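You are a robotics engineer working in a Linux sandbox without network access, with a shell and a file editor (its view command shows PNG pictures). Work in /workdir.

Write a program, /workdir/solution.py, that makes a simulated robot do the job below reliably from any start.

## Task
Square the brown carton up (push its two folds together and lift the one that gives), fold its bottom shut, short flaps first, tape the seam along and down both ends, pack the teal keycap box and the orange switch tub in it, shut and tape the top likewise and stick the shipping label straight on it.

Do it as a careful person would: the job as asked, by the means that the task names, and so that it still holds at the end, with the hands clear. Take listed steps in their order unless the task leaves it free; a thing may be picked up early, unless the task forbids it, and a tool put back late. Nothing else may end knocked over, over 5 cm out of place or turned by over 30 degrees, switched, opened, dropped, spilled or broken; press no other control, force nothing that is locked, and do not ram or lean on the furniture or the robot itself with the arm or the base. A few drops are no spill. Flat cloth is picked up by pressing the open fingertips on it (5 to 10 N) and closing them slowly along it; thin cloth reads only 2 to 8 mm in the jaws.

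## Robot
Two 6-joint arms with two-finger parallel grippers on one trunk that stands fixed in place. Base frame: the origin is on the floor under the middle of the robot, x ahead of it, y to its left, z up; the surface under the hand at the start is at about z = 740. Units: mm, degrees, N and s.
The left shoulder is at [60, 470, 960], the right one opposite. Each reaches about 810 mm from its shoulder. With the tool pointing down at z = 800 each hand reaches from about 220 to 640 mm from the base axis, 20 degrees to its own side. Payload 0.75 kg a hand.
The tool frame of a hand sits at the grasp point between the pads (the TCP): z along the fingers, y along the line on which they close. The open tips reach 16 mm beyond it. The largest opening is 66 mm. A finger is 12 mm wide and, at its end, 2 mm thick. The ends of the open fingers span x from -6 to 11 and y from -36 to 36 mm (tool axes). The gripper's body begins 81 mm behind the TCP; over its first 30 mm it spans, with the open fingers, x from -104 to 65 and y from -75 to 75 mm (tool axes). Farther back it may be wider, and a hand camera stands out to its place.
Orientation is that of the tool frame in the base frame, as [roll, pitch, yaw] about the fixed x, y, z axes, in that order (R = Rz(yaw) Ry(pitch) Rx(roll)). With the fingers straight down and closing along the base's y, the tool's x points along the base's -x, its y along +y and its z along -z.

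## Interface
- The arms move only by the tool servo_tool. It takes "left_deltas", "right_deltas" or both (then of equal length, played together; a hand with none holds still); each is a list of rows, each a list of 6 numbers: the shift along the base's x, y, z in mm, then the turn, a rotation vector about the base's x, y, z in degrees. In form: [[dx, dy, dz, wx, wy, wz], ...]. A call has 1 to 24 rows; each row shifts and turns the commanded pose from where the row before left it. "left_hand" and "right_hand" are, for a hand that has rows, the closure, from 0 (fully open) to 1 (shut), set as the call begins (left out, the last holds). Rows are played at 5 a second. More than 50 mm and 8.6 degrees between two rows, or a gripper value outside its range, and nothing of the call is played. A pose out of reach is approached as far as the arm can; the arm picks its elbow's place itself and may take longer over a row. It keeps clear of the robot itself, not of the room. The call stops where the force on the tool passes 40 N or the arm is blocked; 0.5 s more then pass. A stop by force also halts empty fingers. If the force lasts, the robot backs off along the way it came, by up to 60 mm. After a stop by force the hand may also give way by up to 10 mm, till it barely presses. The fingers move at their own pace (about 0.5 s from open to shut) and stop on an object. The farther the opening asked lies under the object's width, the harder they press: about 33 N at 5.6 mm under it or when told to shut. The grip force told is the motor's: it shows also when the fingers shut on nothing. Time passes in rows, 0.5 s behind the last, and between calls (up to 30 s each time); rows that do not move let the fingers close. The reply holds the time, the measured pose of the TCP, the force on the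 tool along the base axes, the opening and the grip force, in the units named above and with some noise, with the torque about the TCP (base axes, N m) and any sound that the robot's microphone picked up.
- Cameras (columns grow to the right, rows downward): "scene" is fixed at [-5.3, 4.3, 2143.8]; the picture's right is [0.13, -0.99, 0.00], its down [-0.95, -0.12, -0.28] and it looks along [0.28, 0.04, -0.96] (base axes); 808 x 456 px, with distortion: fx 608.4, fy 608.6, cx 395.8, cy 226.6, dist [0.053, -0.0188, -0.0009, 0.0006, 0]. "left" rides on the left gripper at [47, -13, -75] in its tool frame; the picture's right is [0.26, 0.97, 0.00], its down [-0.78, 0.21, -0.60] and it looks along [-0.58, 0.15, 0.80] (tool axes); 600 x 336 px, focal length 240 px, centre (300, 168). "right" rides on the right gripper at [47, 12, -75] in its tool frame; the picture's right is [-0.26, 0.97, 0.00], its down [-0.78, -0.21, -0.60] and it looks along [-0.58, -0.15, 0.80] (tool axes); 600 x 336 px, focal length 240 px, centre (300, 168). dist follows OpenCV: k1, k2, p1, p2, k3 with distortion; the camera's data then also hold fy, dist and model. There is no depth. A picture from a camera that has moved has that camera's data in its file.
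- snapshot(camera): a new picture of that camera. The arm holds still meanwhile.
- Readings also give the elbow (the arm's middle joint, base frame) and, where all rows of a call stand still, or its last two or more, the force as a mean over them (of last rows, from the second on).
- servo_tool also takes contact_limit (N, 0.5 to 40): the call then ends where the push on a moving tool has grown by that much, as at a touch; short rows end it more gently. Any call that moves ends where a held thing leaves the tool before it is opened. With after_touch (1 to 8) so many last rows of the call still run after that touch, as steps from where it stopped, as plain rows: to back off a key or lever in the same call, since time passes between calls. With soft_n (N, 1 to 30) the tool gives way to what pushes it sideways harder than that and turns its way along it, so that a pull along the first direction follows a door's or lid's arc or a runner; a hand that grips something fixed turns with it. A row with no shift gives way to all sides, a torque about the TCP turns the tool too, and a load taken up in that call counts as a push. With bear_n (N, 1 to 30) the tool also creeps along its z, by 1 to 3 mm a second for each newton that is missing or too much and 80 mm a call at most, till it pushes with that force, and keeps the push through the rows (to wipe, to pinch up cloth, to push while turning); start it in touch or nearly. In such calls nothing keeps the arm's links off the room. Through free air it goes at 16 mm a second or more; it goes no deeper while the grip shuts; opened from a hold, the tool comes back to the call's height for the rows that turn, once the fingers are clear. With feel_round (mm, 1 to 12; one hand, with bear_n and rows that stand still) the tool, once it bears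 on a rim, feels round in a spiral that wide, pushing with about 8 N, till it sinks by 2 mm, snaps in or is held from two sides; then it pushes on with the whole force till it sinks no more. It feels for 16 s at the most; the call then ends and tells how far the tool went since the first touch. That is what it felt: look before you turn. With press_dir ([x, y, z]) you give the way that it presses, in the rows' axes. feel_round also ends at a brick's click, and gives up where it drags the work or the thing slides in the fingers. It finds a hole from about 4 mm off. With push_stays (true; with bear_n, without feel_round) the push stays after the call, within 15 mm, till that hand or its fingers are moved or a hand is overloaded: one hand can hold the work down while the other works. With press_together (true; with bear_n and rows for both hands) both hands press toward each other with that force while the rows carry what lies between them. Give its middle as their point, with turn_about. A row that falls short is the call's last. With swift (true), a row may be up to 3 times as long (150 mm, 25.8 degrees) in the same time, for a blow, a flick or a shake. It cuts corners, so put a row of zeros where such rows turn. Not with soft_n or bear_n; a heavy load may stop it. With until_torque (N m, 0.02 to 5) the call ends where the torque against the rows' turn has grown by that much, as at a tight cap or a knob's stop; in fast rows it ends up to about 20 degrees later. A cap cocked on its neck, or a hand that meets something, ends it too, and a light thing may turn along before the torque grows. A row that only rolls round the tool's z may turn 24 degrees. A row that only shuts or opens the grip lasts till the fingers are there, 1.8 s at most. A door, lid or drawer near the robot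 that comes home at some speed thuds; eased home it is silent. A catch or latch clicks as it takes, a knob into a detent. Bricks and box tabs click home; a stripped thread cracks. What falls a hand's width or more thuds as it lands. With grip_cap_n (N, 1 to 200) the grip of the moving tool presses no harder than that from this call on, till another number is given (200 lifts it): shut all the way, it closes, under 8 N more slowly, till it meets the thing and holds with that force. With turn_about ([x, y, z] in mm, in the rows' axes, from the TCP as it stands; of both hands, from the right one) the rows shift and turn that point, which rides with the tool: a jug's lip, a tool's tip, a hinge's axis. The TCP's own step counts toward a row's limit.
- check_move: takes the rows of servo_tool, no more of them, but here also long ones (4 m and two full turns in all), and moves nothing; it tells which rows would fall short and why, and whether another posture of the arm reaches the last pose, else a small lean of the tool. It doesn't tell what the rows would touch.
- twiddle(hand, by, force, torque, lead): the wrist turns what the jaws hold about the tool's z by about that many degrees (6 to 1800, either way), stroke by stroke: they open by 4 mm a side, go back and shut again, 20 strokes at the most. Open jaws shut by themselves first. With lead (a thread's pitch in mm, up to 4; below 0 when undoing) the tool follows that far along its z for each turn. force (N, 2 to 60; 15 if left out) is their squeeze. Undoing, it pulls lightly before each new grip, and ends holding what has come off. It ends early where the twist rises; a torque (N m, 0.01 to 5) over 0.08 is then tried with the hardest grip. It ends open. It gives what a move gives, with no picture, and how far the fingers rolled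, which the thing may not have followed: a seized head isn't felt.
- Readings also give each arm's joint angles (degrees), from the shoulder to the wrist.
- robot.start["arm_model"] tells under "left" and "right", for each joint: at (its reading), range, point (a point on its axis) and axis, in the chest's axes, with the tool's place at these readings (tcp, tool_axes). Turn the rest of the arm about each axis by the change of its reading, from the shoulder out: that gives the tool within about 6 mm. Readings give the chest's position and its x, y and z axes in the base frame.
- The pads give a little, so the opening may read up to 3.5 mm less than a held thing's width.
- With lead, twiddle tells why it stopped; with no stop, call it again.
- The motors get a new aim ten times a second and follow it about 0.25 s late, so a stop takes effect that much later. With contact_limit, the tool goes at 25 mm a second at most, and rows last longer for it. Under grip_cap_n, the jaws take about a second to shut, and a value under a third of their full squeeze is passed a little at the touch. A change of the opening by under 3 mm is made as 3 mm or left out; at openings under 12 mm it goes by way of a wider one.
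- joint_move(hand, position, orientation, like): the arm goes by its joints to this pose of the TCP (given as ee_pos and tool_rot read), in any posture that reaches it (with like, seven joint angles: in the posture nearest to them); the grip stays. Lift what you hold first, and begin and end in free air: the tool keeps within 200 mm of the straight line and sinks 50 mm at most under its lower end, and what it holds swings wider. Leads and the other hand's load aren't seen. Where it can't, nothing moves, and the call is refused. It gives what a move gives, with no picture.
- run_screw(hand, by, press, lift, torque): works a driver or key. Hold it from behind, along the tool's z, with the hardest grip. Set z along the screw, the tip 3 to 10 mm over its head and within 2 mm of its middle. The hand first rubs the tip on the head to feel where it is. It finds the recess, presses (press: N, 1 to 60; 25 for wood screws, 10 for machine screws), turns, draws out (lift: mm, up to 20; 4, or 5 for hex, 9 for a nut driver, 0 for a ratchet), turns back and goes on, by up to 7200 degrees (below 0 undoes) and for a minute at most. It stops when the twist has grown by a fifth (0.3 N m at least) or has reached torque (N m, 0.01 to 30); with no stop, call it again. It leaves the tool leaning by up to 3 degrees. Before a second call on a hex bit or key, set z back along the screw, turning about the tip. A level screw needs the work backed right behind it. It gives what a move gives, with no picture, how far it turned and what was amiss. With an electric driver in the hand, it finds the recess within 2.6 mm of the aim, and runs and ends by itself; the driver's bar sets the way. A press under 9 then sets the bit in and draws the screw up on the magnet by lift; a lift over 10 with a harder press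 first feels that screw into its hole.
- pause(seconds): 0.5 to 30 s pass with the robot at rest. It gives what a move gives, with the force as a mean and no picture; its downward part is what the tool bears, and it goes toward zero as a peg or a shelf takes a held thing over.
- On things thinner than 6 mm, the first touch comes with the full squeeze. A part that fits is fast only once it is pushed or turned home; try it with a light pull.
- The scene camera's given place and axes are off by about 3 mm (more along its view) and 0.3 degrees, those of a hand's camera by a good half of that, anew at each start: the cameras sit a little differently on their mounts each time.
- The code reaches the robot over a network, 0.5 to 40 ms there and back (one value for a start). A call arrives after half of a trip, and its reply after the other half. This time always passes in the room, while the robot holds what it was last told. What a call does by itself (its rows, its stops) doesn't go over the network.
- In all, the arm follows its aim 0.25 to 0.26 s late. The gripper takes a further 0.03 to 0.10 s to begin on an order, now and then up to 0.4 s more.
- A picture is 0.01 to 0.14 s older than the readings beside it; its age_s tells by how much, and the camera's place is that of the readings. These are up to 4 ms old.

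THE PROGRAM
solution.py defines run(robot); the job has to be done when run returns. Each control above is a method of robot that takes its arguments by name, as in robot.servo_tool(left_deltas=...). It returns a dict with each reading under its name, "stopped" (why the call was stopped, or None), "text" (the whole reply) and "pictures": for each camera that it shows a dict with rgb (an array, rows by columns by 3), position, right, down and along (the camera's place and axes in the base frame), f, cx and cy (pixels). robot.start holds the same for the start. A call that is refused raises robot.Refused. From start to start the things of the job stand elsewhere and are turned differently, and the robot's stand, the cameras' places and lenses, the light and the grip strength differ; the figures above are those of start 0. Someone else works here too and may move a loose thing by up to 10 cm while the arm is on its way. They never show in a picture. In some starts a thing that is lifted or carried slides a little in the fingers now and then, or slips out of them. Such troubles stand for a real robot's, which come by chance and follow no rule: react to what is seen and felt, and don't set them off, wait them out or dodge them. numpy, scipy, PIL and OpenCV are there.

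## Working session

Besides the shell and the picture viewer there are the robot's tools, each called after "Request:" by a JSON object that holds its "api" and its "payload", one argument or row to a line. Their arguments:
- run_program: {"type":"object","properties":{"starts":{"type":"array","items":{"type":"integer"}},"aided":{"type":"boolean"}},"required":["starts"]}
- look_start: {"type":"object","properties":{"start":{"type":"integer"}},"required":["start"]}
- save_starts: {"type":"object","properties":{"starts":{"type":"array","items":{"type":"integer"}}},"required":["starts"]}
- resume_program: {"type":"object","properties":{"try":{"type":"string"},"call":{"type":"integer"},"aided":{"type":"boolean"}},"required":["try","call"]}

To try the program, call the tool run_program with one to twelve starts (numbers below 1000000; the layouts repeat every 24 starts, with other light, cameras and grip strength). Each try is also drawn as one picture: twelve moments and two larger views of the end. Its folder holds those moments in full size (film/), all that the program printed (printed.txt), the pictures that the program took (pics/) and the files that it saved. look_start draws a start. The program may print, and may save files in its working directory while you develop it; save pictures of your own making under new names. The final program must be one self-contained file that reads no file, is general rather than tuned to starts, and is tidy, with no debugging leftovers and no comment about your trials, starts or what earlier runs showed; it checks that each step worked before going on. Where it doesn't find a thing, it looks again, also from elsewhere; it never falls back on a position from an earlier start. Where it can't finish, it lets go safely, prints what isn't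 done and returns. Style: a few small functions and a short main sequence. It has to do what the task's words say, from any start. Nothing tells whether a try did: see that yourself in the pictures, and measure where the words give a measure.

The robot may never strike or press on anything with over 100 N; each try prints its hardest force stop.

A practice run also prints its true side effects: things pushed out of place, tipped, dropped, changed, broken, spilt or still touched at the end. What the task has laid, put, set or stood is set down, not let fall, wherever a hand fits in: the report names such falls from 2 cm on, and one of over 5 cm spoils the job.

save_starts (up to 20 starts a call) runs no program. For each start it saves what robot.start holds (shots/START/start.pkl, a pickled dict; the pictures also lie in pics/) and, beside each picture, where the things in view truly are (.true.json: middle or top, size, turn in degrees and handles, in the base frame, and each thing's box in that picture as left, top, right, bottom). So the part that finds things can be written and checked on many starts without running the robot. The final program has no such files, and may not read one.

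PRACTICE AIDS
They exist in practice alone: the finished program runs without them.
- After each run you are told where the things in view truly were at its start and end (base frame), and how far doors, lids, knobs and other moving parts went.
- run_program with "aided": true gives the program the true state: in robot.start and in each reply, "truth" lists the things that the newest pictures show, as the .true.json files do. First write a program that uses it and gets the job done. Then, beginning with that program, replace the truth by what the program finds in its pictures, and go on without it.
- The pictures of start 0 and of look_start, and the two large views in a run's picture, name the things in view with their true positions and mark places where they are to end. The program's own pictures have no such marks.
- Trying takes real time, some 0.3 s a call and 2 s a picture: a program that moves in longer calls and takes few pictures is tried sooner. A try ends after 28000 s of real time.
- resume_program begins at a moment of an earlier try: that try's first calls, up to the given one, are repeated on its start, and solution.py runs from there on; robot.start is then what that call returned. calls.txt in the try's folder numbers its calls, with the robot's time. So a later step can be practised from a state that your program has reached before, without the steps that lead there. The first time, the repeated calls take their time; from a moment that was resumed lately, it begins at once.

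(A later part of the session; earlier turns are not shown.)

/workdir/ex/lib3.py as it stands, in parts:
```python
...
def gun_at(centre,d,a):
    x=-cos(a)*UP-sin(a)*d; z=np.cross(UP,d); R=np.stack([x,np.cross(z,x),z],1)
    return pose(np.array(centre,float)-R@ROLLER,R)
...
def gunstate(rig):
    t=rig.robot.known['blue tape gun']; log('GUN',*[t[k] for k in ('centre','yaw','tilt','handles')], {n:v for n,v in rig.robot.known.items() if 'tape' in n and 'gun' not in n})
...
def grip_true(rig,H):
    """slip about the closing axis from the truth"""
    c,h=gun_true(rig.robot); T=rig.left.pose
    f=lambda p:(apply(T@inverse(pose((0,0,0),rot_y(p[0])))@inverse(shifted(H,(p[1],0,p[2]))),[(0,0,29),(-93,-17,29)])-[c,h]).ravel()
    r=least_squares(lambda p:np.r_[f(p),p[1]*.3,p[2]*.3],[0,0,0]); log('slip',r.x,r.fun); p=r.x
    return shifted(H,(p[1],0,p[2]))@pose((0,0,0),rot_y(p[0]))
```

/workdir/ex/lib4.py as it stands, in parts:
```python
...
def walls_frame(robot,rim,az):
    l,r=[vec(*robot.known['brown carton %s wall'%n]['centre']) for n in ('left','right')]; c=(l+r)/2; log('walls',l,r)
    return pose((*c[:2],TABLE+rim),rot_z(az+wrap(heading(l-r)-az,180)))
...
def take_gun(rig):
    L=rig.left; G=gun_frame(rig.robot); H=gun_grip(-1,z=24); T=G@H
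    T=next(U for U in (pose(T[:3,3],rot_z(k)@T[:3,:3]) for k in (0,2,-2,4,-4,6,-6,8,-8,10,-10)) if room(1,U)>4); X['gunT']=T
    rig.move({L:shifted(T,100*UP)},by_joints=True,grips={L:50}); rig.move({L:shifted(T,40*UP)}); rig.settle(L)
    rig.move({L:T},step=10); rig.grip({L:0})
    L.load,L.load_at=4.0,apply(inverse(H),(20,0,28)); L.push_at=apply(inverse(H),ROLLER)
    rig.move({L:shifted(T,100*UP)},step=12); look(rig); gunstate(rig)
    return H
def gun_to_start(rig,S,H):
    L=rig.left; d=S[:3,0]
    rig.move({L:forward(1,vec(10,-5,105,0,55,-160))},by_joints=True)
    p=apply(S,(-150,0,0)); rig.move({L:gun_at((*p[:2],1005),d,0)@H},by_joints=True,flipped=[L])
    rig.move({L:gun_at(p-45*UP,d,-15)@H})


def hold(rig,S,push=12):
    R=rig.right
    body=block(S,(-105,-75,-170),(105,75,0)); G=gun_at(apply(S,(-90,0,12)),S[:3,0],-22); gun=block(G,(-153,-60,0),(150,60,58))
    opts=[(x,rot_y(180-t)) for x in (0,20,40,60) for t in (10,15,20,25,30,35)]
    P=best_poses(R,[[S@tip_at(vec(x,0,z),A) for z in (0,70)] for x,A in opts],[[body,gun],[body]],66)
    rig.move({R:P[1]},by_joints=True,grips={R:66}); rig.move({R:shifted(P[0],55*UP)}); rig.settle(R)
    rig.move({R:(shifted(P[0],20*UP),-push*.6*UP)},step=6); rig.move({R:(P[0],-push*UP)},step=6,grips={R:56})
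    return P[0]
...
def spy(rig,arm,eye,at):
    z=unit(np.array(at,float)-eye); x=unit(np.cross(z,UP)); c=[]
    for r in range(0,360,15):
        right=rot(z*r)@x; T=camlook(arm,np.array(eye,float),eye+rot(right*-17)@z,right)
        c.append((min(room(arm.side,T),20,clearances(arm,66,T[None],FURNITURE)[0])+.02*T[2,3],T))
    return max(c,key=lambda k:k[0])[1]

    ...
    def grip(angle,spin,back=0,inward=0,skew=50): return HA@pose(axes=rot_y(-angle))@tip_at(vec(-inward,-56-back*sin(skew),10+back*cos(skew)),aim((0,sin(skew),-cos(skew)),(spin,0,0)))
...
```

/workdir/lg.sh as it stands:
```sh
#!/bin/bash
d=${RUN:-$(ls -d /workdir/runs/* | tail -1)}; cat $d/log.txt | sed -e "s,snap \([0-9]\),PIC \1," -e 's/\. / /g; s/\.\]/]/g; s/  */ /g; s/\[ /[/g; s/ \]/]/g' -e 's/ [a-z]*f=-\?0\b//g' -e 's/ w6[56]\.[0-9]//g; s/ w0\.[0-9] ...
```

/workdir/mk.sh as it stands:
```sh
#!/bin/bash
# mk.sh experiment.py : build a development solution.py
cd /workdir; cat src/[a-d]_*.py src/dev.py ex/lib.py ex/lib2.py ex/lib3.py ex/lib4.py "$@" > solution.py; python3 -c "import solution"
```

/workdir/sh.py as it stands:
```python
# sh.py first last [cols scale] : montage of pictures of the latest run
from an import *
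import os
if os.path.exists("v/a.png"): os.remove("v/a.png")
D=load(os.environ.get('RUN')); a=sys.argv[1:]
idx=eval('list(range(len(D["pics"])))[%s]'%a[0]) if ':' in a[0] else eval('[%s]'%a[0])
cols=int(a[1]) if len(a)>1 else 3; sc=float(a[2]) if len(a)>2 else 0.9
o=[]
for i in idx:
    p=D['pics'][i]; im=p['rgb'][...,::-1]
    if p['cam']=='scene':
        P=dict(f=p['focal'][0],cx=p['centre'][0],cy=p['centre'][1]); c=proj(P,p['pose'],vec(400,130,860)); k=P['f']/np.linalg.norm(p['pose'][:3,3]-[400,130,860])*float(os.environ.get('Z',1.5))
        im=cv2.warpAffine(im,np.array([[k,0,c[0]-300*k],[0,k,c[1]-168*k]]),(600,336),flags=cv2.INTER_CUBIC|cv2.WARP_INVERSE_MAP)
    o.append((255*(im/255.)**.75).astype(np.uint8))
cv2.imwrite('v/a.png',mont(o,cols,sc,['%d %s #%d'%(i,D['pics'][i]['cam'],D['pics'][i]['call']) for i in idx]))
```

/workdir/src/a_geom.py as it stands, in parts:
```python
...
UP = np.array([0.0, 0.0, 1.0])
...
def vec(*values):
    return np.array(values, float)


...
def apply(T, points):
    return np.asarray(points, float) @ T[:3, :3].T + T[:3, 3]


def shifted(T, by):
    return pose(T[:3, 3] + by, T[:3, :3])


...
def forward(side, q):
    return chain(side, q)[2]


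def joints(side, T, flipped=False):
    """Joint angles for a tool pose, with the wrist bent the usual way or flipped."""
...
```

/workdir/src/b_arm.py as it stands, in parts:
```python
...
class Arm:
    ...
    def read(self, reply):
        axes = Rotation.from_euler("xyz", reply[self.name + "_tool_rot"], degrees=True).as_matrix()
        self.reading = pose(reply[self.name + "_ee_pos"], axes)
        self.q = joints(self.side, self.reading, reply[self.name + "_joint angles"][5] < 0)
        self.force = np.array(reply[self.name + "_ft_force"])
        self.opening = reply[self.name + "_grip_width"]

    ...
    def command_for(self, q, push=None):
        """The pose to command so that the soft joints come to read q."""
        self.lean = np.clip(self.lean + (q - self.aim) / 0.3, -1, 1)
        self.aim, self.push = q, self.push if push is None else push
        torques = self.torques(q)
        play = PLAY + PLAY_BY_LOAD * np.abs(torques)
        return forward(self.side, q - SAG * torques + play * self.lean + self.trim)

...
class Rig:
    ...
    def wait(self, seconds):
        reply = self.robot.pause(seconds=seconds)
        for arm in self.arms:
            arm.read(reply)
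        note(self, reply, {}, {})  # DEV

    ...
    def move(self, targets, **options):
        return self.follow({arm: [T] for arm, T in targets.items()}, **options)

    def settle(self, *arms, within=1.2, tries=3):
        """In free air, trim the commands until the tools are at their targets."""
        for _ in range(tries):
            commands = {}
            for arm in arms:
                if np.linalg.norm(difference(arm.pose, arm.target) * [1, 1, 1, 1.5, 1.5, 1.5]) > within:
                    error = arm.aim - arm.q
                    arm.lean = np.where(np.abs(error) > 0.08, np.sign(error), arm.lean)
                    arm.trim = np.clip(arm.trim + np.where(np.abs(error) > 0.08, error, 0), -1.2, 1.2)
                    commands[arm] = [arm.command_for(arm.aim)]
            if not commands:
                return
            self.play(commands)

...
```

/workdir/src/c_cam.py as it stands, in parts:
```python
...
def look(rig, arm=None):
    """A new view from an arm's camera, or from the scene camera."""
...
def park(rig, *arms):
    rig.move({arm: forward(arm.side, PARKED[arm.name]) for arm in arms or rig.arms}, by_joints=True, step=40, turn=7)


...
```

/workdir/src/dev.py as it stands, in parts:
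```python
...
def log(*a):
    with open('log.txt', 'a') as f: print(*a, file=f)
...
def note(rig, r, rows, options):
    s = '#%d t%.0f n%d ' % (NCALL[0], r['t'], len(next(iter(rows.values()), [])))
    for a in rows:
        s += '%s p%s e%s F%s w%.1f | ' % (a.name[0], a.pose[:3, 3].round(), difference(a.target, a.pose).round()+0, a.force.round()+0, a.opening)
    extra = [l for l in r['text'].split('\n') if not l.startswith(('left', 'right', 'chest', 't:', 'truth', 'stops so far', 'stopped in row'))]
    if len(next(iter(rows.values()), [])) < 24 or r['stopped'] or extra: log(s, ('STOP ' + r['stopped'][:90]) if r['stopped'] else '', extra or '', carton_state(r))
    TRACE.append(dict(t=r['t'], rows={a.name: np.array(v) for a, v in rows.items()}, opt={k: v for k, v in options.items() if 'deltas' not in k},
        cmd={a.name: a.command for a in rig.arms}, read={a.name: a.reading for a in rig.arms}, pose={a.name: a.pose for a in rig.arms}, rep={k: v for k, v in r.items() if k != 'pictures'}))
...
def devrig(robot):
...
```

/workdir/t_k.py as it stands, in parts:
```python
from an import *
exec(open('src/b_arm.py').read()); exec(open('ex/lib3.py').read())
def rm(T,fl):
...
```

```bash
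cd /workdir; W=170 ./lg.sh | grep -v PIC | tail -70; Z=1.3 python3 sh.py 1: 4 0.7
```

```text
#21 n1 r p[396 11 911] e[2 -2 2 0 0 -1] F[-6 -9 -2] | C[365 84 787] y22 t88 btf=46 ftf=48 ltf=88 rtf=88 lw=88 rbf=89 
#22 n1 r p[395 14 911] e[0 1 2 1 0 0] F[-4 -5 0] | C[365 84 787] y22 t88 btf=46 ftf=48 ltf=88 rtf=88 lw=88 rbf=89 
#23 n6 r p[392 14 876] e[-3 2 2 1 0 0] F[3 1 8] | C[365 83 788] y22 t89 ftf=60 btf=65 ltf=88 rtf=88 lw=88 rbf=89 
#24 n4 r p[392 14 854] e[-3 1 0 0 0 0] F[1 2 13] w54.7 | C[365 84 787] y22 t88 ftf=88 btf=90 ltf=90 rtf=90 lw=88 rbf=89 
#26 n0 C[365 84 788] y22 t88 ftf=88 btf=90 ltf=90 rtf=90 lw=88 
MARK held call 480
walls [296 -27 790] [495 53 790]
#27 n6 l p[213 -73 957] e[1 3 0 0 1 0] F[0 1 -9] w21.9 | C[365 83 788] y22 t89 ftf=88 btf=90 ltf=90 rtf=90 lw=88 
 want (-125, -42, -15) roller [-124 3 -43] a -15 blade [-151 3 -38]
#28 n2 l p[215 -73 958] e[-6 -1 0 0 0 0] F[-6 -10 -6] w22.0 | ['heard: rip'] C[365 83 788] y22 t89 ftf=89 btf=90 ltf=90 rtf=90 lw=88 
 want (-115, -42, -15, 4) roller [-120 2 -41] a -15 blade [-147 2 -37]
#29 n4 l p[216 -73 981] e[-5 0 2 0 -1 0] F[-6 -2 -11] w22.2 | ['heard: rip'] C[365 83 788] y22 t89 ftf=89 btf=90 ltf=90 rtf=90 lw=88 
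 want (-115, -20, -15, 4, 4) roller [-117 1 -17] a -16 blade [-144 1 -13]
#30 n4 l p[222 -71 1009] e[1 1 9 0 -2 0] F[-4 1 -7] w22.2 | ['heard: rip'] C[365 83 788] y22 t89 ftf=89 btf=90 ltf=90 rtf=90 lw=88 
 want (-115, 0, -15, 4, 4) roller [-108 -2 12] a -17 blade [-135 -2 15]
#31 n2 l p[222 -71 1010] e[10 6 5 1 -2 1] F[0 3 -8] w21.9 | C[365 83 789] y22 t89 ftf=89 btf=90 ltf=90 rtf=90 lw=88 
 want (-112, 12, -20, 3, 3) roller [-95 2 21] a -22 blade [-122 2 22]
#32 n1 l p[231 -68 1010] e[16 7 5 0 -1 2] F[0 0 -6] w21.9 | C[365 83 789] y22 t89 ftf=89 btf=90 ltf=90 rtf=90 lw=88 
 want (-103, 16, -22, 4, 0) roller [-82 3 23] a -23 blade [-109 2 24]
#33 n3 l p[247 -59 1003] e[15 10 2 0 0 2] F[0 -2 2] w21.9 | C[365 83 789] y22 t89 ftf=89 btf=90 ltf=90 rtf=90 lw=88 
 want (-85, 12, -22, 4, -6) roller [-68 7 14] a -22 blade [-96 6 15]
GUN [241.0, -46.0, 963.0] 23.0 90 [[225.0, -53.0, 1057.0]] {}
#35 n0 C[365 83 788] y22 t89 ftf=89 btf=90 rtf=90 
MARK on top call 489
#36 n6 r p[392 13 915] e[-3 0 1 0 0 0] F[-1 0 -4] w55.9 | C[365 83 787] y22 t88 ftf=89 btf=89 rtf=89 
#37 n7 r p[457 -147 912] e[-1 -2 -2 1 0 0] F[9 7 -1] w55.9 | C[365 83 787] y22 t88 btf=89 rtf=89 ftf=89 
#38 n7 l p[292 -41 1014] e[1 4 2 -1 1 0] F[-1 2 3] w21.9 | ['heard: rip'] C[365 83 788] y22 t89 btf=89 rtf=89 ftf=89 
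 want (-40, 12, -15, 1, -10) roller [-42 3 12] a -14 blade [-69 3 17]
#39 n11 l p[390 -2 1028] e[2 4 1 0 1 0] F[-5 4 4] w21.9 | ['heard: rip, rip'] C[365 83 788] y22 t89 btf=89 ftf=89 rtf=89 
 want (20, 12, 0, 1, -10) roller [20 3 13] a 1 blade [-4 3 24]
#40 n6 l p[446 22 1028] e[2 5 2 -1 1 0] F[-7 4 4] w21.9 | ['heard: rip'] C[365 83 788] y22 t89 btf=89 rtf=89 ftf=89 
 want (80, 12, 0, 1, -10) roller [81 3 13] a 1 blade [56 3 25]
plan right 19 gap 23 [46 28 96 34 38 -9] [0.0, 0.5, -0.87]
#42 n7 r p[367 -57 891] e[-1 -2 -1 0 -1 0] F[7 7 -1] | C[365 83 788] y22 t89 btf=89 ltf=89 ftf=89 lw=88 rtf=89 
#43 n5 r p[365 -57 853] e[-3 -3 1 0 0 0] F[0 -3 11] | C[365 83 788] y22 t89 ltf=89 btf=89 lw=88 ftf=89 rtf=89 
#45 n0 C[365 83 788] y22 t89 ltf=89 btf=89 lw=88 ftf=89 rtf=89 
MARK far call 499
#46 n12 l p[506 45 1031] e[0 3 1 0 0 0] F[-7 4 2] w21.9 | ['heard: rip'] C[365 83 788] y22 t89 ltf=89 btf=90 lw=88 ftf=89 rtf=89 
 want (100, 12, 15, 1, -8) roller [102 3 13] a 15 blade [80 3 30]
#47 n14 l p[582 78 1009] e[3 7 -6 1 -1 1] F[-11 4 -3] w21.9 | C[366 84 791] y21 t91 ltf=89 btf=90 lw=88 ftf=89 rtf=89 
 want (118, 13, 35, 1, -3) roller [127 7 6] a 34 blade [112 6 29]
#48 n14 l p[638 97 965] e[1 2 -2 0 0 0] F[-15 7 -2] w21.9 | C[366 83 791] y21 t91 ltf=89 btf=90 lw=88 ftf=89 rtf=89 
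 want (130, 0, 55) roller [132 2 -2] a 55 blade [126 2 24]
#49 n9 l p[649 101 913] e[1 2 -1 0 1 0] F[-16 5 1] w21.9 | C[366 83 791] y21 t92 ltf=89 btf=90 lw=88 ftf=89 rtf=89 
 want (130, -42, 60) roller [131 1 -42] a 61 blade [128 1 -15]
#50 n2 l p[640 99 910] e[2 4 -3 0 1 1] F[18 -4 -10] w21.9 | C[366 83 791] y21 t92 ltf=89 btf=90 lw=88 ftf=89 rtf=89 
 want (120, -42, 60, -3) roller [122 3 -44] a 61 blade [120 3 -16]
#51 n2 l p[638 99 911] e[4 5 0 0 1 1] F[18 -4 -9] w21.9 | ['heard: rip'] C[366 83 791] y21 t92 ltf=89 btf=90 lw=88 ftf=89 rtf=89 
 want (119, -50, 58, -3) roller [122 2 -47] a 59 blade [119 2 -20]
#52 n9 l p[602 84 940] e[4 5 -1 0 1 1] F[15 -4 -8] w21.9 | C[366 83 791] y21 t92 ltf=89 btf=90 lw=88 ftf=89 rtf=89 
 want (119, -50, 42, -3, 0) roller [121 2 -49] a 43 blade [111 2 -24]
#53 n4 l p[587 79 951] e[6 7 0 0 1 1] F[14 -2 -8] w21.9 | ['heard: snap'] C[366 83 791] y21 t92 ltf=89 btf=90 lw=88 ftf=89 rtf=89 
 want (119, -50, 36, -3, 0) roller [123 3 -48] a 37 blade [110 3 -24]
#54 n4 l p[573 74 960] e[7 8 2 0 1 1] F[14 -3 -8] w21.9 | C[366 83 791] y21 t92 ltf=89 btf=90 lw=88 ftf=89 rtf=89 
 want (119, -50, 30, -3, 0) roller [125 3 -47] a 31 blade [109 3 -25]
#55 n9 l p[610 86 951] e[2 3 -1 1 0 0] F[-11 5 -2] w21.9 | C[366 83 791] y21 t92 ltf=89 btf=90 lw=88 ftf=89 rtf=89 
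 want (150, -50, 35) roller [152 3 -51] a 35 blade [138 3 -28]
#57 n4 l p[548 60 1103] e[1 2 -5 0 1 1] F[6 -4 -7] w21.9 | C[366 84 791] y21 t91 ltf=89 btf=90 lw=88 ftf=89 rtf=89 
 want (160, 90, 10) roller [159 2 85] a 11 blade [136 2 101]
#59 n3 r p[366 -59 909] e[1 -1 -2 0 0 -1] F[-1 -1 -5] | C[365 86 787] y21 t88 btf=90 ltf=89 ftf=89 lw=88 rtf=89 
#60 n17 r p[278 -569 1001] e[1 2 -5 0 0 0] F[5 -1 2] | C[365 86 787] y21 t88 rtf=89 btf=90 ftf=89 ltf=89 lw=88 
#62 n19 l p[464 400 1028] e[-3 1 -3 0 0 0] F[8 -2 -2] w21.9 | C[365 86 787] y21 t88 ftf=89 rtf=89 
#63 n8 l p[444 479 863] e[-3 0 -1 0 0 0] F[1 0 -1] w21.9 | C[365 86 787] y21 t88 ftf=89 rtf=89 
#64 n4 l p[448 479 782] e[1 1 3 0 0 0] F[1 0 2] w21.7 | C[365 86 787] y21 t88 ftf=89 rtf=89 
#65 n3 l p[447 480 766] e[0 1 2 0 0 0] F[1 -1 4] w21.9 | C[365 86 787] y21 t88 ftf=89 rtf=89 
#66 n1 l p[447 479 765] e[0 1 1 0 0 0] F[2 0 2] w50.0 | C[365 86 787] y21 t88 ftf=89 rtf=89 
#67 n4 l p[447 479 867] e[0 1 3 -1 0 0] F[1 0 -5] w50.0 | C[365 86 787] y21 t88 ftf=89 rtf=89 
GUN [479.0, 507.0, 769.0] 12.0 0 [[391.0, 471.0, 769.0]] {}
#71 n0 C[365 86 787] y21 t88 
MARK top taped call 525
```

View /workdir/v/a.png

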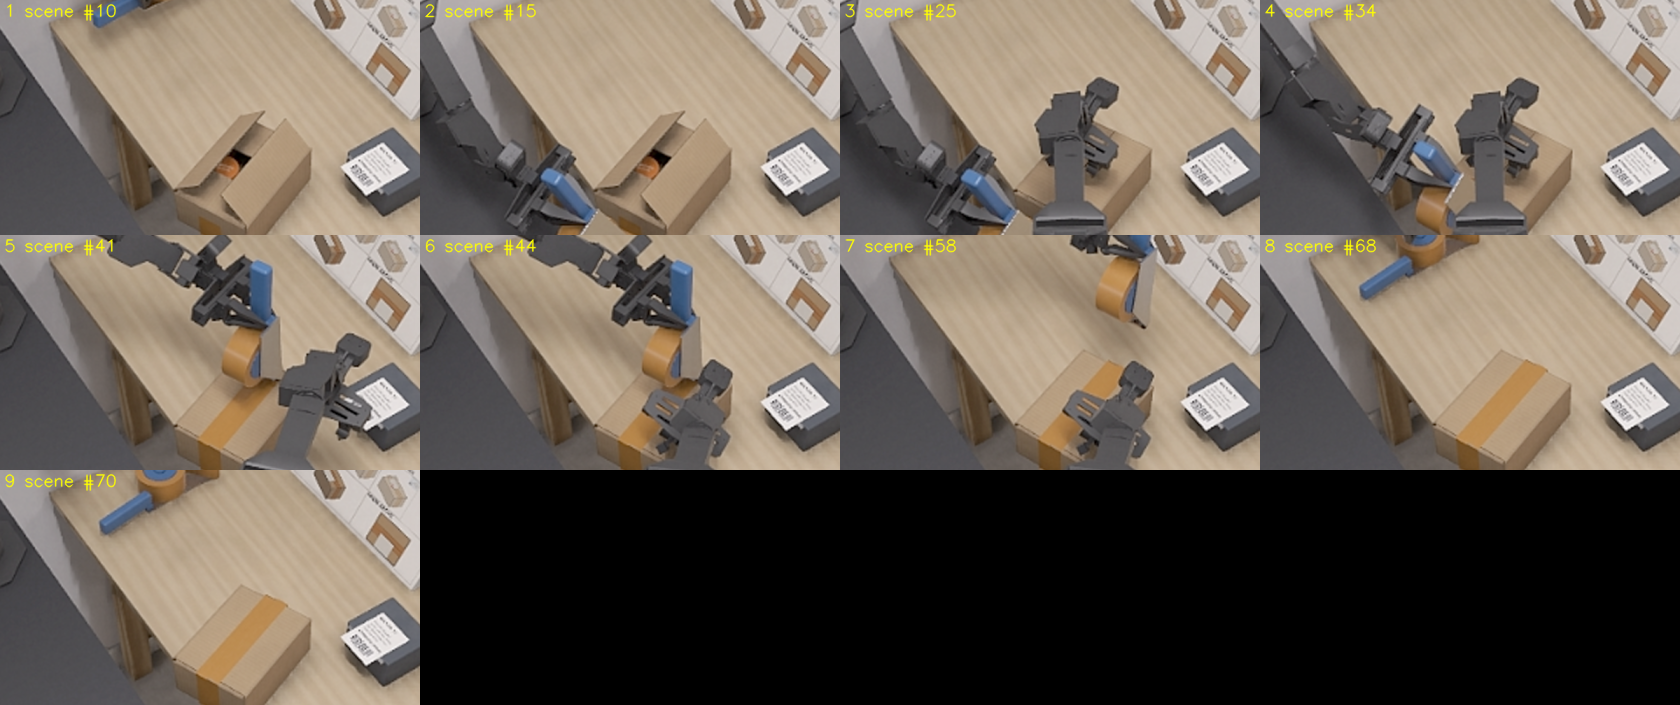

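```bash
cd /workdir; cat > ex/e21.py <<'E'
def main(robot):
    rig=devrig(robot); L,R=rig.arms; look(rig); log(robot.known['shipping label'],robot.known['label feeder'])
    c=vec(*robot.known['shipping label']['centre']); S=walls_frame(robot,98,27)
    for eye in ((-130,-60,10),(-30,-150,15),(-60,-40,130),(-150,-20,-30)):
        T=spy(rig,R,c+eye,c+(-25,0,0)); rig.move({R:shifted(T,80*UP)},by_joints=True); rig.move({R:T}); rig.wait(.5); look(rig,R); rig.move({R:shifted(T,80*UP)})
    for eye,at in (((210,-50,30),(105,0,-30)),((0,-60,170),(0,0,0))):
        T=spy(rig,L,apply(S,eye),apply(S,at)); park(rig,R); rig.move({L:shifted(T,80*UP)},by_joints=True); rig.move({L:T}); rig.wait(.5); look(rig,L);rig.move({L:shifted(T,80*UP)})
E
./mk.sh ex/e21.py
```

```text
(no output)
```

Request:
{"api": "resume_program", "payload": {
  "try": "058_start9",
  "call": 525,
  "aided": true
}}

```text
start 9: the program ran to its end; ended at 945 s after 26 calls; force stops 0; side effects: none; picture: runs/059_start9/film.png
truly, at the start (base frame, mm): teal keycap box middle [364.0, -174.0, 756.0], turned 49.0 degrees; brown carton inside top [472.0, 248.0, 818.0], turned -95.0 degrees; orange switch tub middle [513.0, -202.0, 771.0], turned -179.0 degrees; shipping label middle [604.0, -105.0, 815.0], turned -90.0 degrees; brown carton right bottom flap middle [417.0, 72.0, 744.0], turned to -0.0 degrees (shut 90.0, open 0.0); brown carton back bottom flap middle [415.0, 103.0, 751.0], turned to 0.0 degrees (shut 90.0, open 0.0); brown carton front bottom flap middle [428.0, 252.0, 742.0], turned to 0.0 degrees (shut 90.0, open 0.0); brown carton left bottom flap middle [434.0, 282.0, 748.0], turned to 0.0 degrees (shut 90.0, open 0.0); brown carton back wall middle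 [499.0, 96.0, 751.0], turned to 178.0 degrees (shut 90.0, open 0.0); label feeder middle [637.0, -105.0, 777.0], turned -90.0 degrees; brown carton left wall middle [514.0, 275.0, 748.0], turned to 2.0 degrees (shut 90.0, open 0.0); brown carton back top flap middle [583.0, 89.0, 751.0], turned to 0.0 degrees (shut 90.0, open 0.0); brown carton front top flap middle [595.0, 238.0, 742.0], turned to 0.0 degrees (shut 90.0, open 0.0); brown carton left top flap middle [593.0, 269.0, 748.0], turned to 0.0 degrees (shut 90.0, open 0.0)
truly, at the end (base frame, mm): brown carton middle [361.0, 89.0, 787.0], turned 23.0 degrees; orange switch tub middle [377.0, 60.0, 774.0], turned -52.0 degrees; shipping label middle [604.0, -105.0, 815.0], turned -90.0 degrees; sticker roll middle [416.0, -500.0, 752.0], turned 90.0 degrees; blue tape gun middle [488.0, 509.0, 769.0], turned 12.0 degrees; brown carton front top flap middle [372.0, 64.0, 858.0], turned to 51.6 degrees (shut 90.0, open 0.0); teal t-shirt middle [600.0, -755.0, 742.0], its own corners (two of the hem, then the upper outer ends) [[331.0, -586.0, 742.0], [350.0, -950.0, 743.0], [741.0, -1022.0, 743.0], [712.0, -474.0, 743.0]], the middle of its top edge [824.0, -743.0, 742.0], 100% lying open
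truly, parts that move: brown carton right bottom flap turns from 90 (shut) to 0 (open) degrees: -0 at the start, -0 to 89.6 on the way, 89.6 at the end; brown carton back bottom flap turns from 90 (shut) to 0 (open) degrees: 0 at the start, 0 to 88.4 on the way, 88.4 at the end; brown carton front bottom flap turns from 90 (shut) to 0 (open) degrees: 0 at the start, 0 to 0 on the way, 0 at the end; brown carton left bottom flap turns from 90 (shut) to 0 (open) degrees: 0 at the start, 0 to 0 on the way, 0 at the end; brown carton back wall turns from 90 (shut) to 0 (open) degrees: 178 at the start, 91.7 to 178 on the way, 91.8 at the end; brown carton left wall turns from 90 (shut) to 0 (open) degrees: 2 at the start, 2 to 88.3 on the way, 88.2 at the end; brown carton back top flap turns from 90 (shut) to 0 (open) degrees: 0 at the start, 0 to 90.3 on the way, 53 at the end; brown carton front top flap turns from 90 (shut) to 0 (open) degrees: 0 at the start, 0 to 89.8 on the way, 51.6 at the end
```

```bash
cd /workdir; W=900 ./lg.sh | grep -v '^#' | tail; Z=1.3 python3 sh.py 1: 3 1
```

```text
{'name': 'shipping label', 'centre': [604.0, -105.0, 815.0], 'size': [76.0, 100.0, 0.0], 'yaw': -90.0, 'tilt': 0, 'foot_top_z': [814.0, 816.0]} {'name': 'label feeder', 'centre': [637.0, -105.0, 777.0], 'size': [120.0, 118.0, 75.0], 'yaw': -90.0, 'tilt': 0, 'foot_top_z': [740.0, 815.0]}
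walls [295 -24 789] [495 53 789]
[35.7 70 11.4 29.3 133.1 -149.9]
FAILED the left arm does not reach [522 49 926]
```

View /workdir/v/a.png

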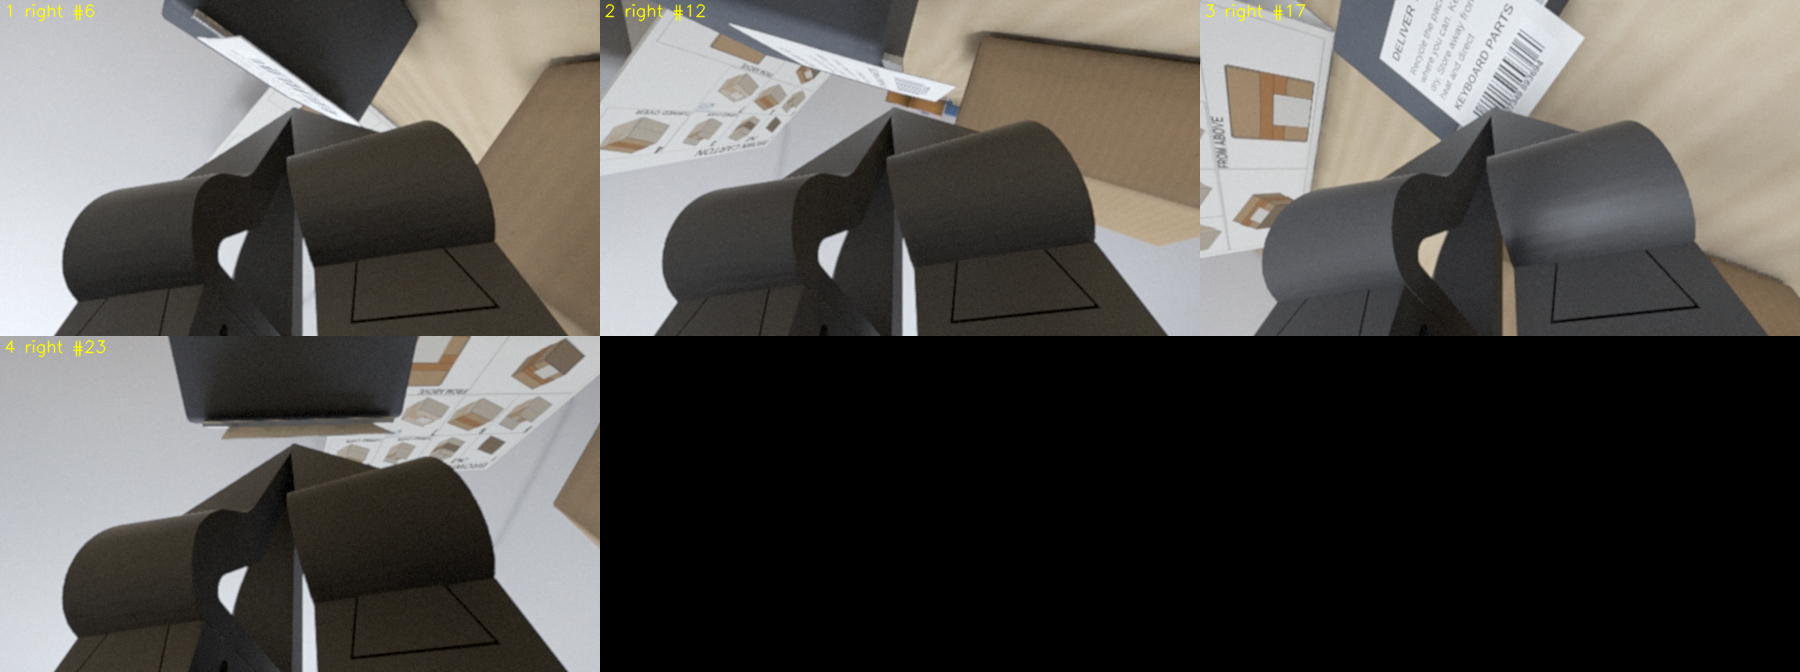

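```bash
cd /workdir; W=200 ./lg.sh | head -8; Z=0.8 python3 sh.py 0 1 1.2; cp v/a.png v/b.png; ls runs/059_start9/film; grep -n "^45[3-8] \|^52[3-7] " runs/058_start9/calls.txt runs/059_start9/calls.txt
```

```text
#1 PIC 0 scene C[365 84 787] y22 t88 ftf=51 
{'name': 'shipping label', 'centre': [604.0, -105.0, 815.0], 'size': [76.0, 100.0, 0.0], 'yaw': -90.0, 'tilt': 0, 'foot_top_z': [814.0, 816.0]} {'name': 'label feeder', 'centre': [637.0, -105.0, 777.0
walls [295 -24 789] [495 53 789]
#3 n18 r p[541 -114 913] e[-4 -1 -3 0 1 0] F[-6 -5 2] | C[365 84 787] y22 t88 btf=53 rtf=88 rbf=89 ftf=51 ltf=88 lw=88 
#4 n4 r p[542 -114 834] e[-4 -1 -2 0 1 0] F[-4 -4 4] | C[365 84 787] y22 t88 btf=53 rtf=88 rbf=89 ltf=88 ftf=51 lw=88 
#5 n0 C[365 84 787] y22 t88 btf=53 rtf=88 rbf=89 ltf=88 ftf=51 lw=88 
#6 PIC 1 right C[365 84 787] y22 t88 btf=53 rtf=88 rbf=89 ltf=88 ftf=51 lw=88 
#7 n4 r p[540 -114 910] e[-6 -1 -6 0 1 0] F[1 1 -4] | C[365 84 787] y22 t88 btf=53 rtf=88 rbf=89 ftf=51 ltf=88 lw=88 
00_763s.png
01_763s.png
02_804s.png
03_804s.png
04_846s.png
05_846s.png
06_890s.png
07_890s.png
08_938s.png
09_938s.png
10_945s.png
11_945s.png
runs/058_start9/calls.txt:453:453 763.2 s snapshot
runs/058_start9/calls.txt:454:454 764.2 s pause
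runs/058_start9/calls.txt:455:455 764.2 s snapshot
runs/058_start9/calls.txt:456:456 769.6 s servo_tool
runs/058_start9/calls.txt:457:457 772.1 s servo_tool
runs/058_start9/calls.txt:458:458 773.3 s servo_tool
runs/058_start9/calls.txt:523:523 889.4 s servo_tool
runs/058_start9/calls.txt:524:524 889.4 s snapshot
runs/058_start9/calls.txt:525:525 890.5 s pause
runs/059_start9/calls.txt:453:453 763.2 s snapshot
runs/059_start9/calls.txt:454:454 764.2 s pause
runs/059_start9/calls.txt:455:455 764.2 s snapshot
runs/059_start9/calls.txt:456:456 769.6 s servo_tool
runs/059_start9/calls.txt:457:457 772.1 s servo_tool
runs/059_start9/calls.txt:458:458 773.3 s servo_tool
runs/059_start9/calls.txt:523:523 889.1 s servo_tool
runs/059_start9/calls.txt:524:524 889.1 s snapshot
runs/059_start9/calls.txt:525:525 890.2 s pause
runs/059_start9/calls.txt:526:526 890.2 s snapshot
runs/059_start9/calls.txt:527:527 895.8 s servo_tool
```

View /workdir/runs/059_start9/film.png

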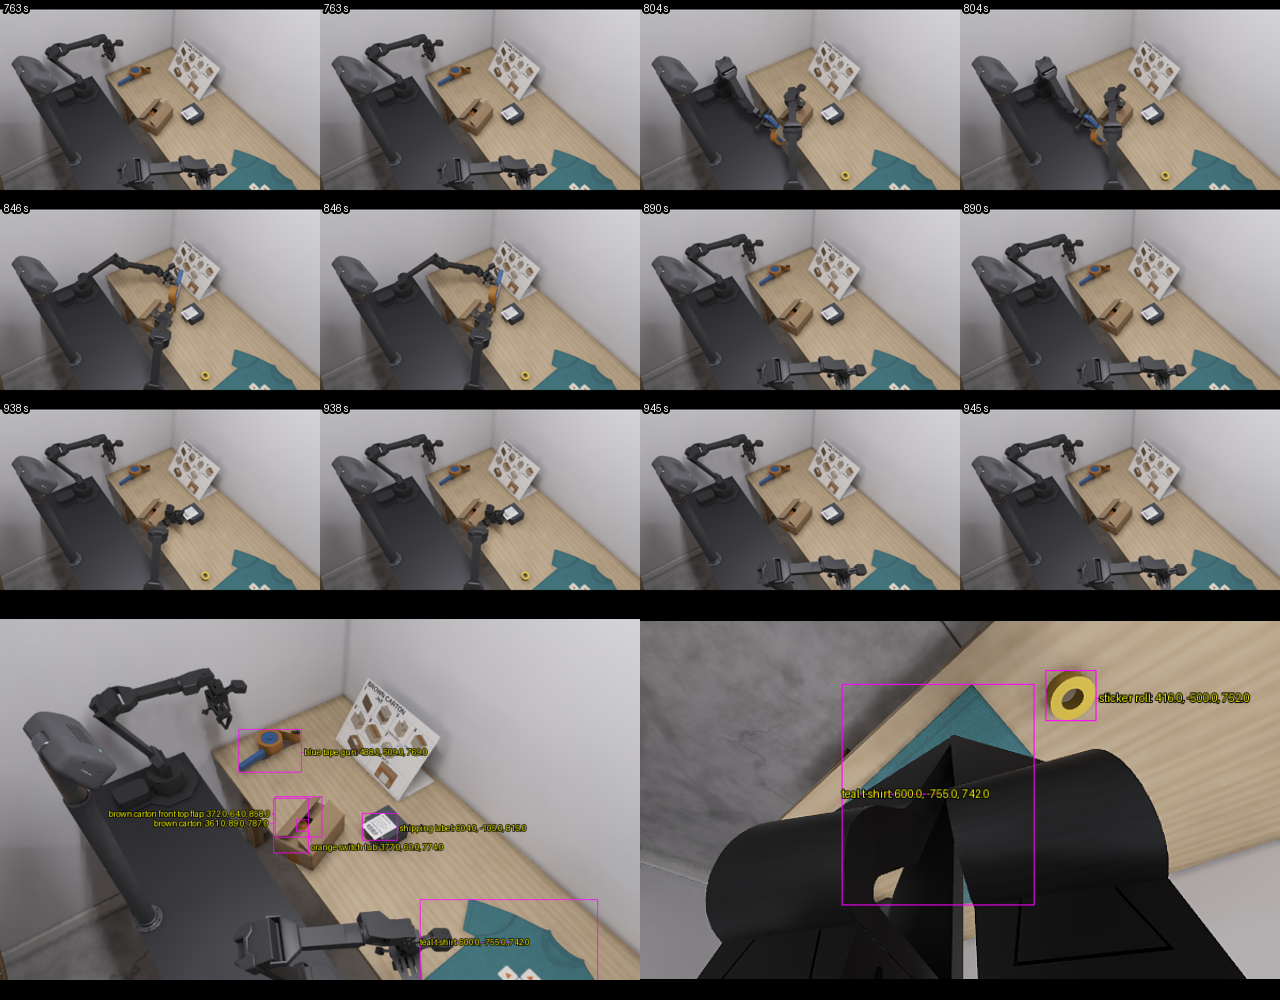

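```bash
cd /workdir; diff <(head -525 runs/058_start9/calls.txt) <(head -525 runs/059_start9/calls.txt) | head -20; ls runs/059_start9/pics | wc -l; ls runs/059_start9/pics | head -30; ls runs/058_start9/film; RUN=runs/058_start9 W=170 ./lg.sh | head -28
```

```text
467,525c467,525
< 467 790.0 s servo_tool
< 468 792.6 s servo_tool
< 469 792.6 s snapshot
< 470 793.7 s pause
< 471 799.1 s servo_tool
< 472 801.8 s servo_tool
< 473 802.5 s servo_tool
< 474 803.3 s servo_tool
< 475 804.2 s servo_tool
< 476 805.0 s servo_tool
< 477 806.7 s servo_tool
< 478 808.1 s servo_tool
< 479 808.1 s snapshot
< 480 809.1 s pause
< 481 810.9 s servo_tool
< 482 811.8 s servo_tool
< 483 813.2 s servo_tool
< 484 814.5 s servo_tool
< 485 815.5 s servo_tool
10
606_scene.json
606_scene.png
611_right.json
611_right.png
617_right.json
617_right.png
622_right.json
622_right.png
628_right.json
628_right.png
00_763s.png
01_764s.png
02_780s.png
03_793s.png
04_808s.png
05_817s.png
06_829s.png
07_833s.png
08_862s.png
09_884s.png
10_889s.png
11_890s.png
#1 PIC 0 scene C[365 84 787] y22 t88 ftf=48 
walls [296 -27 790] [494 53 790]
#3 n10 l p[446 482 865] e[-1 3 1 0 0 0] F[-7 -2 1] w50.0 | C[365 84 787] y22 t88 ftf=48 rtf=88 
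#4 n3 l p[447 482 805] e[0 4 1 0 0 0] F[2 -1 2] w50.0 | C[365 84 787] y22 t88 ftf=48 rtf=88 
#5 n1 l p[447 476 804] e[0 -2 0 0 0 0] F[2 0 2] w50.0 | C[365 84 787] y22 t88 ftf=48 rtf=88 rbf=89 
#6 n1 l p[447 479 804] e[0 1 0 0 0 0] F[-6 -1 1] w50.0 | C[365 84 787] y22 t88 ftf=48 rtf=88 rbf=89 
#7 n4 l p[447 480 765] e[0 1 1 0 0 0] F[2 1 2] w50.0 | C[365 84 787] y22 t88 ftf=48 rbf=89 rtf=88 
#8 n1 l p[446 480 764] e[-1 1 0 0 0 0] F[0 0 3] w23.2 | C[365 84 787] y22 t88 ftf=48 rbf=89 rtf=88 
#9 n9 l p[445 479 861] e[-2 0 -3 -1 0 0] F[0 -1 -9] w21.9 | C[365 84 787] y22 t88 ftf=48 rtf=88 
#10 PIC 1 scene C[365 84 787] y22 t88 ftf=48 rtf=88 
GUN [479.0, 507.0, 863.0] 11.0 6 [[391.0, 472.0, 872.0]] {}
#11 n8 l p[466 398 1028] e[0 0 -3 0 0 0] F[0 1 -8] w21.9 | C[365 84 787] y22 t88 ftf=48 rtf=88 
#13 n11 l p[225 -60 1180] e[-2 1 -2 0 1 0] F[-2 3 -3] w21.9 | C[365 84 787] y22 t88 ltf=88 btf=46 ftf=48 lw=88 rtf=88 
#14 n10 l p[190 -74 966] e[5 4 11 -2 -1 0] F[1 5 8] w21.9 | C[365 84 787] y22 t88 ltf=88 lw=88 ftf=48 btf=46 rtf=88 rbf=89 
#15 PIC 2 scene C[365 84 787] y22 t88 ltf=88 lw=88 ftf=48 btf=46 rtf=88 rbf=89 
slip [8.9 0.5 -8.3] [-1.2 -1 -0.2 -1.5 -1 -0.6 0.2 -2.5]
#16 n0 C[365 84 787] y22 t88 ltf=88 lw=88 ftf=48 btf=46 rtf=88 rbf=89 
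MARK gun call 470
plan right 17 gap 29 [57 49 53 -6 70 37] [0.16, 0.07, -0.98]
#18 n11 r p[394 16 926] e[-1 3 2 0 0 0] F[-9 -13 -3] | C[365 84 787] y22 t88 ftf=48 btf=46 ltf=88 rtf=88 lw=88 rbf=89 
#19 n1 r p[395 15 908] e[0 2 -1 0 -1 0] F[3 4 2] | C[365 84 787] y22 t88 ftf=48 btf=46 ltf=88 rtf=88 lw=88 rbf=89 
#20 n1 r p[396 12 910] e[1 -1 1 0 0 0] F[8 13 0] | C[365 84 787] y22 t88 btf=46 ftf=48 ltf=88 rtf=88 lw=88 rbf=89 
#21 n1 r p[396 11 911] e[2 -2 2 0 0 -1] F[-6 -9 -2] | C[365 84 787] y22 t88 btf=46 ftf=48 ltf=88 rtf=88 lw=88 rbf=89 
#22 n1 r p[395 14 911] e[0 1 2 1 0 0] F[-4 -5 0] | C[365 84 787] y22 t88 btf=46 ftf=48 ltf=88 rtf=88 lw=88 rbf=89 
#23 n6 r p[392 14 876] e[-3 2 2 1 0 0] F[3 1 8] | C[365 83 788] y22 t89 ftf=60 btf=65 ltf=88 rtf=88 lw=88 rbf=89 
#24 n4 r p[392 14 854] e[-3 1 0 0 0 0] F[1 2 13] w54.7 | C[365 84 787] y22 t88 ftf=88 btf=90 ltf=90 rtf=90 lw=88 rbf=89 
#25 PIC 3 scene C[365 84 787] y22 t88 ftf=88 btf=90 ltf=90 rtf=90 lw=88 
#26 n0 C[365 84 788] y22 t88 ftf=88 btf=90 ltf=90 rtf=90 lw=88 
```

```bash
cd /workdir; python3 - <<'E'
s=open('src/b_arm.py').read()
s=s.replace('''    def settle(self''','''    def flip(self, arm, q):
        """Go to the joint angles q, through the straight wrist."""
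        T = arm.command_for(q - arm.offsets)
        reply = self.robot.joint_move(hand=arm.name, position=T[:3, 3].tolist(), like=np.insert(q, 2, 0).tolist(),
                                      orientation=Rotation.from_matrix(T[:3, :3]).as_euler("xyz", True).tolist())
        arm.read(reply)
        arm.command = T
        note(self, reply, {arm: []}, {})  # DEV

    def settle(self''')
open('src/b_arm.py','w').write(s)
s=open('ex/lib4.py').read()
s=s.replace("rig.move({L:gun_at((*p[:2],1005),d,0)@H},by_joints=True,flipped=[L])","look(rig); grip_true(rig,H); rig.flip(L,joints(1,gun_at((*p[:2],1005),d,0)@H,True)); log(L.q); look(rig); grip_true(rig,H)")
s=s.replace("""    rig.move({L:forward(1,vec(10,-5,105,0,55,-160))},by_joints=True)
    rig.move({L:shifted(T,100*UP)},by_joints=True); rig.move({L:shifted(T,15*UP)})""","""    rig.flip(L,vec(10,-5,105,0,55,-160))
    rig.move({L:shifted(T,100*UP)},by_joints=True); rig.move({L:shifted(T,15*UP)})""")
s=s.replace("rig.move({L:shifted(T,100*UP)},step=12); look(rig); gunstate(rig)","look(rig,L); grip_true(rig,H); rig.move({L:shifted(T,100*UP)},step=12); look(rig); grip_true(rig,H); look(rig,L); rig.wait(5); look(rig); grip_true(rig,H)")
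open('ex/lib4.py','w').write(s)
s=open('ex/e20.py').read().replace("    P=hold(","    look(rig,L); rig.grip({R:66})\n    for eye in ((60,-30,160),(-120,-230,140)):\n        rig.move({R:spy(rig,R,apply(S,eye),apply(S,(-150,0,40)))},by_joints=True); rig.wait(.5); look(rig,R)\n    park(rig,R); P=hold(")
open('ex/e20.py','w').write(s)
E
./mk.sh ex/e20.py
```

```text
(no output)
```

Request:
{"api": "resume_program", "payload": {
  "try": "056_start9",
  "call": 454,
  "aided": true
}}

```text
start 9: the program crashed; ended at 787 s after 17 calls; force stops 0; side effects: parcel gun is still touched; picture: runs/060_start9/film.png
truly, at the start (base frame, mm): teal keycap box middle [364.0, -174.0, 756.0], turned 49.0 degrees; brown carton inside top [472.0, 248.0, 818.0], turned -95.0 degrees; orange switch tub middle [513.0, -202.0, 771.0], turned -179.0 degrees; shipping label middle [604.0, -105.0, 815.0], turned -90.0 degrees; brown carton right bottom flap middle [417.0, 72.0, 744.0], turned to -0.0 degrees (shut 90.0, open 0.0); brown carton back bottom flap middle [415.0, 103.0, 751.0], turned to 0.0 degrees (shut 90.0, open 0.0); brown carton front bottom flap middle [428.0, 252.0, 742.0], turned to 0.0 degrees (shut 90.0, open 0.0); brown carton left bottom flap middle [434.0, 282.0, 748.0], turned to 0.0 degrees (shut 90.0, open 0.0); brown carton back wall middle [499.0, 96.0, 751.0], turned to 178.0 degrees (shut 90.0, open 0.0); label feeder middle [637.0, -105.0, 777.0], turned -90.0 degrees; brown carton left wall middle [514.0, 275.0, 748.0], turned to 2.0 degrees (shut 90.0, open 0.0); brown carton back top flap middle [583.0, 89.0, 751.0], turned to 0.0 degrees (shut 90.0, open 0.0); brown carton front top flap middle [595.0, 238.0,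 742.0], turned to 0.0 degrees (shut 90.0, open 0.0); brown carton left top flap middle [593.0, 269.0, 748.0], turned to 0.0 degrees (shut 90.0, open 0.0)
truly, at the end (base frame, mm): brown carton middle [365.0, 84.0, 787.0], turned 22.0 degrees; orange switch tub middle [379.0, 56.0, 774.0], turned -53.0 degrees; shipping label middle [604.0, -105.0, 815.0], turned -90.0 degrees; blue tape gun middle [498.0, 428.0, 1043.0], turned 11.0 degrees; sticker roll middle [416.0, -500.0, 752.0], turned 90.0 degrees; brown carton front top flap middle [375.0, 59.0, 859.0], turned to 48.3 degrees (shut 90.0, open 0.0); brown carton right top flap middle [459.0, 39.0, 833.0], turned to 88.1 degrees (shut 90.0, open 0.0); brown carton right wall middle [494.0, 53.0, 790.0], turned to 88.3 degrees (shut 90.0, open 0.0)
truly, parts that move: brown carton right bottom flap turns from 90 (shut) to 0 (open) degrees: -0 at the start, -0 to 89.6 on the way, 89.6 at the end; brown carton back bottom flap turns from 90 (shut) to 0 (open) degrees: 0 at the start, 0 to 0 on the way, 0 at the end; brown carton front bottom flap turns from 90 (shut) to 0 (open) degrees: 0 at the start, 0 to 0 on the way, 0 at the end; brown carton left bottom flap turns from 90 (shut) to 0 (open) degrees: 0 at the start, 0 to 0 on the way, 0 at the end; brown carton back wall turns from 90 (shut) to 0 (open) degrees: 178 at the start, 178 to 178 on the way, 178 at the end; brown carton left wall turns from 90 (shut) to 0 (open) degrees: 2 at the start, 2 to 2 on the way, 2 at the end; brown carton back top flap turns from 90 (shut) to 0 (open) degrees: 0 at the start, 0 to 0 on the way, 0 at the end; brown carton front top flap turns from 90 (shut) to 0 (open) degrees: 0 at the start, 0 to 48.3 on the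 way, 48.3 at the end
Traceback (most recent call last):
  File "solution.py", line 649, in run
    try: main(Counting(robot))
         ~~~~^^^^^^^^^^^^^^^^^
  File "solution.py", line 947, in main
    S=walls_frame(robot,98,27); H=take_gun(rig); G0=X['gunT']; gun_to_start(rig,S,H); look(rig); H=grip_true(rig,H); mark(rig,'gun',S=S,H=H,G0=G0)
                                                               ~~~~~~~~~~~~^^^^^^^^^
  File "solution.py", line 812, in gun_to_start
    p=apply(S,(-150,0,0)); look(rig); grip_true(rig,H); rig.flip(L,joints(1,gun_at((*p[:2],1005),d,0)@H,True)); log(L.q); look(rig); grip_true(rig,H)
                                                        ~~~~~~~~^^^^^^^^^^^^^^^^^^^^^^^^^^^^^^^^^^^^^^^^^^^^^^
  File "solution.py", line 275, in flip
    reply = self.robot.joint_move(hand=arm.name, position=T[:3, 3].tolist(), like=np.insert(q, 2, 0).tolist(),
  File "solution.py", line 604, in g
    NCALL[0] += 1; r = f(**kw); s.truth = r.get('truth', s.truth); s.t = r.get('t', 0)
                       ~^^^^^^
Refused: it found no way there; nothing moved
```

```bash
cd /workdir; W=150 ./lg.sh | grep -v PIC | sed 's/| C.*//' | head -36;  W=100 ./lg.sh | tail -3; python3 sh.py 1,3,8,9,10,-1 3 1
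```

```text
walls [296 -27 790] [494 53 790]
#3 n10 l p[446 482 865] e[-1 3 1 0 0 0] F[-7 -2 1] w50.0 
#4 n3 l p[447 482 805] e[0 4 1 0 0 0] F[2 -1 2] w50.0 
#5 n1 l p[447 476 804] e[0 -2 0 0 0 0] F[2 0 2] w50.0 
#6 n1 l p[447 479 804] e[0 1 0 0 0 0] F[-6 -1 1] w50.0 
#7 n4 l p[447 480 765] e[0 1 1 0 0 0] F[2 1 2] w50.0 
#8 n1 l p[446 480 764] e[-1 1 0 0 0 0] F[0 0 3] w23.2 
slip [-0.1 -1.2 -0] [-0.9 0.7 -0 2.6 -9 0.1 -0.4 -0]
#10 n9 l p[446 479 862] e[-1 0 -2 -1 0 0] F[-1 -1 -10] w21.9 
slip [6.1 -2.9 0] [0.6 -3.7 0 0.9 -4.6 0.1 -0.9 0]
#13 n0 C[365 84 787] y22 t88 ftf=48 rtf=88 
slip [5.9 -3.2 -0.3] [0.2 -4.2 0.1 1.3 -4.2 -0 -1 -0.1]
#15 n8 l p[467 398 1029] e[0 0 -2 0 0 0] F[2 -1 -8] w21.9 
slip [6 -2.7 -0.8] [0.1 -5.8 0.6 1.3 -5.6 1 -0.8 -0.2]
#15 n8 l p[467 398 1029] e[0 0 -2 0 0 0] F[2 -1 -8] w21.9 | C[365 84 787] y22 t88 ftf=48 rtf=88 
#16 PIC 5 scene C[365 84 787] y22 t88 ftf=48 rtf=88 
slip [6 -2.7 -0.8] [0.1 -5.8 0.6 1.3 -5.6 1 -0.8 -0.2]Traceback (most recent call last):
  File "/workdir/sh.py", line 10, in <module>
    p=D['pics'][i]; im=p['rgb'][...,::-1]
      ~~~~~~~~~^^^
IndexError: list index out of range
```

View /workdir/v/a.png

```text
The path /workdir/v/a.png does not exist. Please provide a valid path.
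```

```bash
cd /workdir; python3 - <<'E'
s=open('ex/lib4.py').read()
s=s.replace("rig.flip(L,joints(1,gun_at((*p[:2],1005),d,0)@H,True)); log(L.q);","cross(rig,L,joints(1,gun_at((*p[:2],1005),d,0)@H,True)); log(L.q);")
s=s.replace("    rig.flip(L,vec(10,-5,105,0,55,-160))","    cross(rig,L,vec(10,-5,105,0,55,-160))")
s+='''
def cross(rig,a,q):
    q0=a.aim+a.offsets; mid=q0+(q-q0)*q0[4]/(q0[4]-q[4]); bend=vec(0,0,0,0,np.sign(q[4])*16,0); log('cross',q0,mid,q)
    rig.move({a:forward(a.side,mid-bend)},by_joints=True,flipped=[a] if q0[4]<0 else [])
    rig.flip(a,mid+bend); log(a.q+a.offsets)
    rig.move({a:forward(a.side,q)},by_joints=True,flipped=[a] if q[4]<0 else [])
'''
open('ex/lib4.py','w').write(s)
E
./mk.sh ex/e20.py
```

```text
(no output)
```

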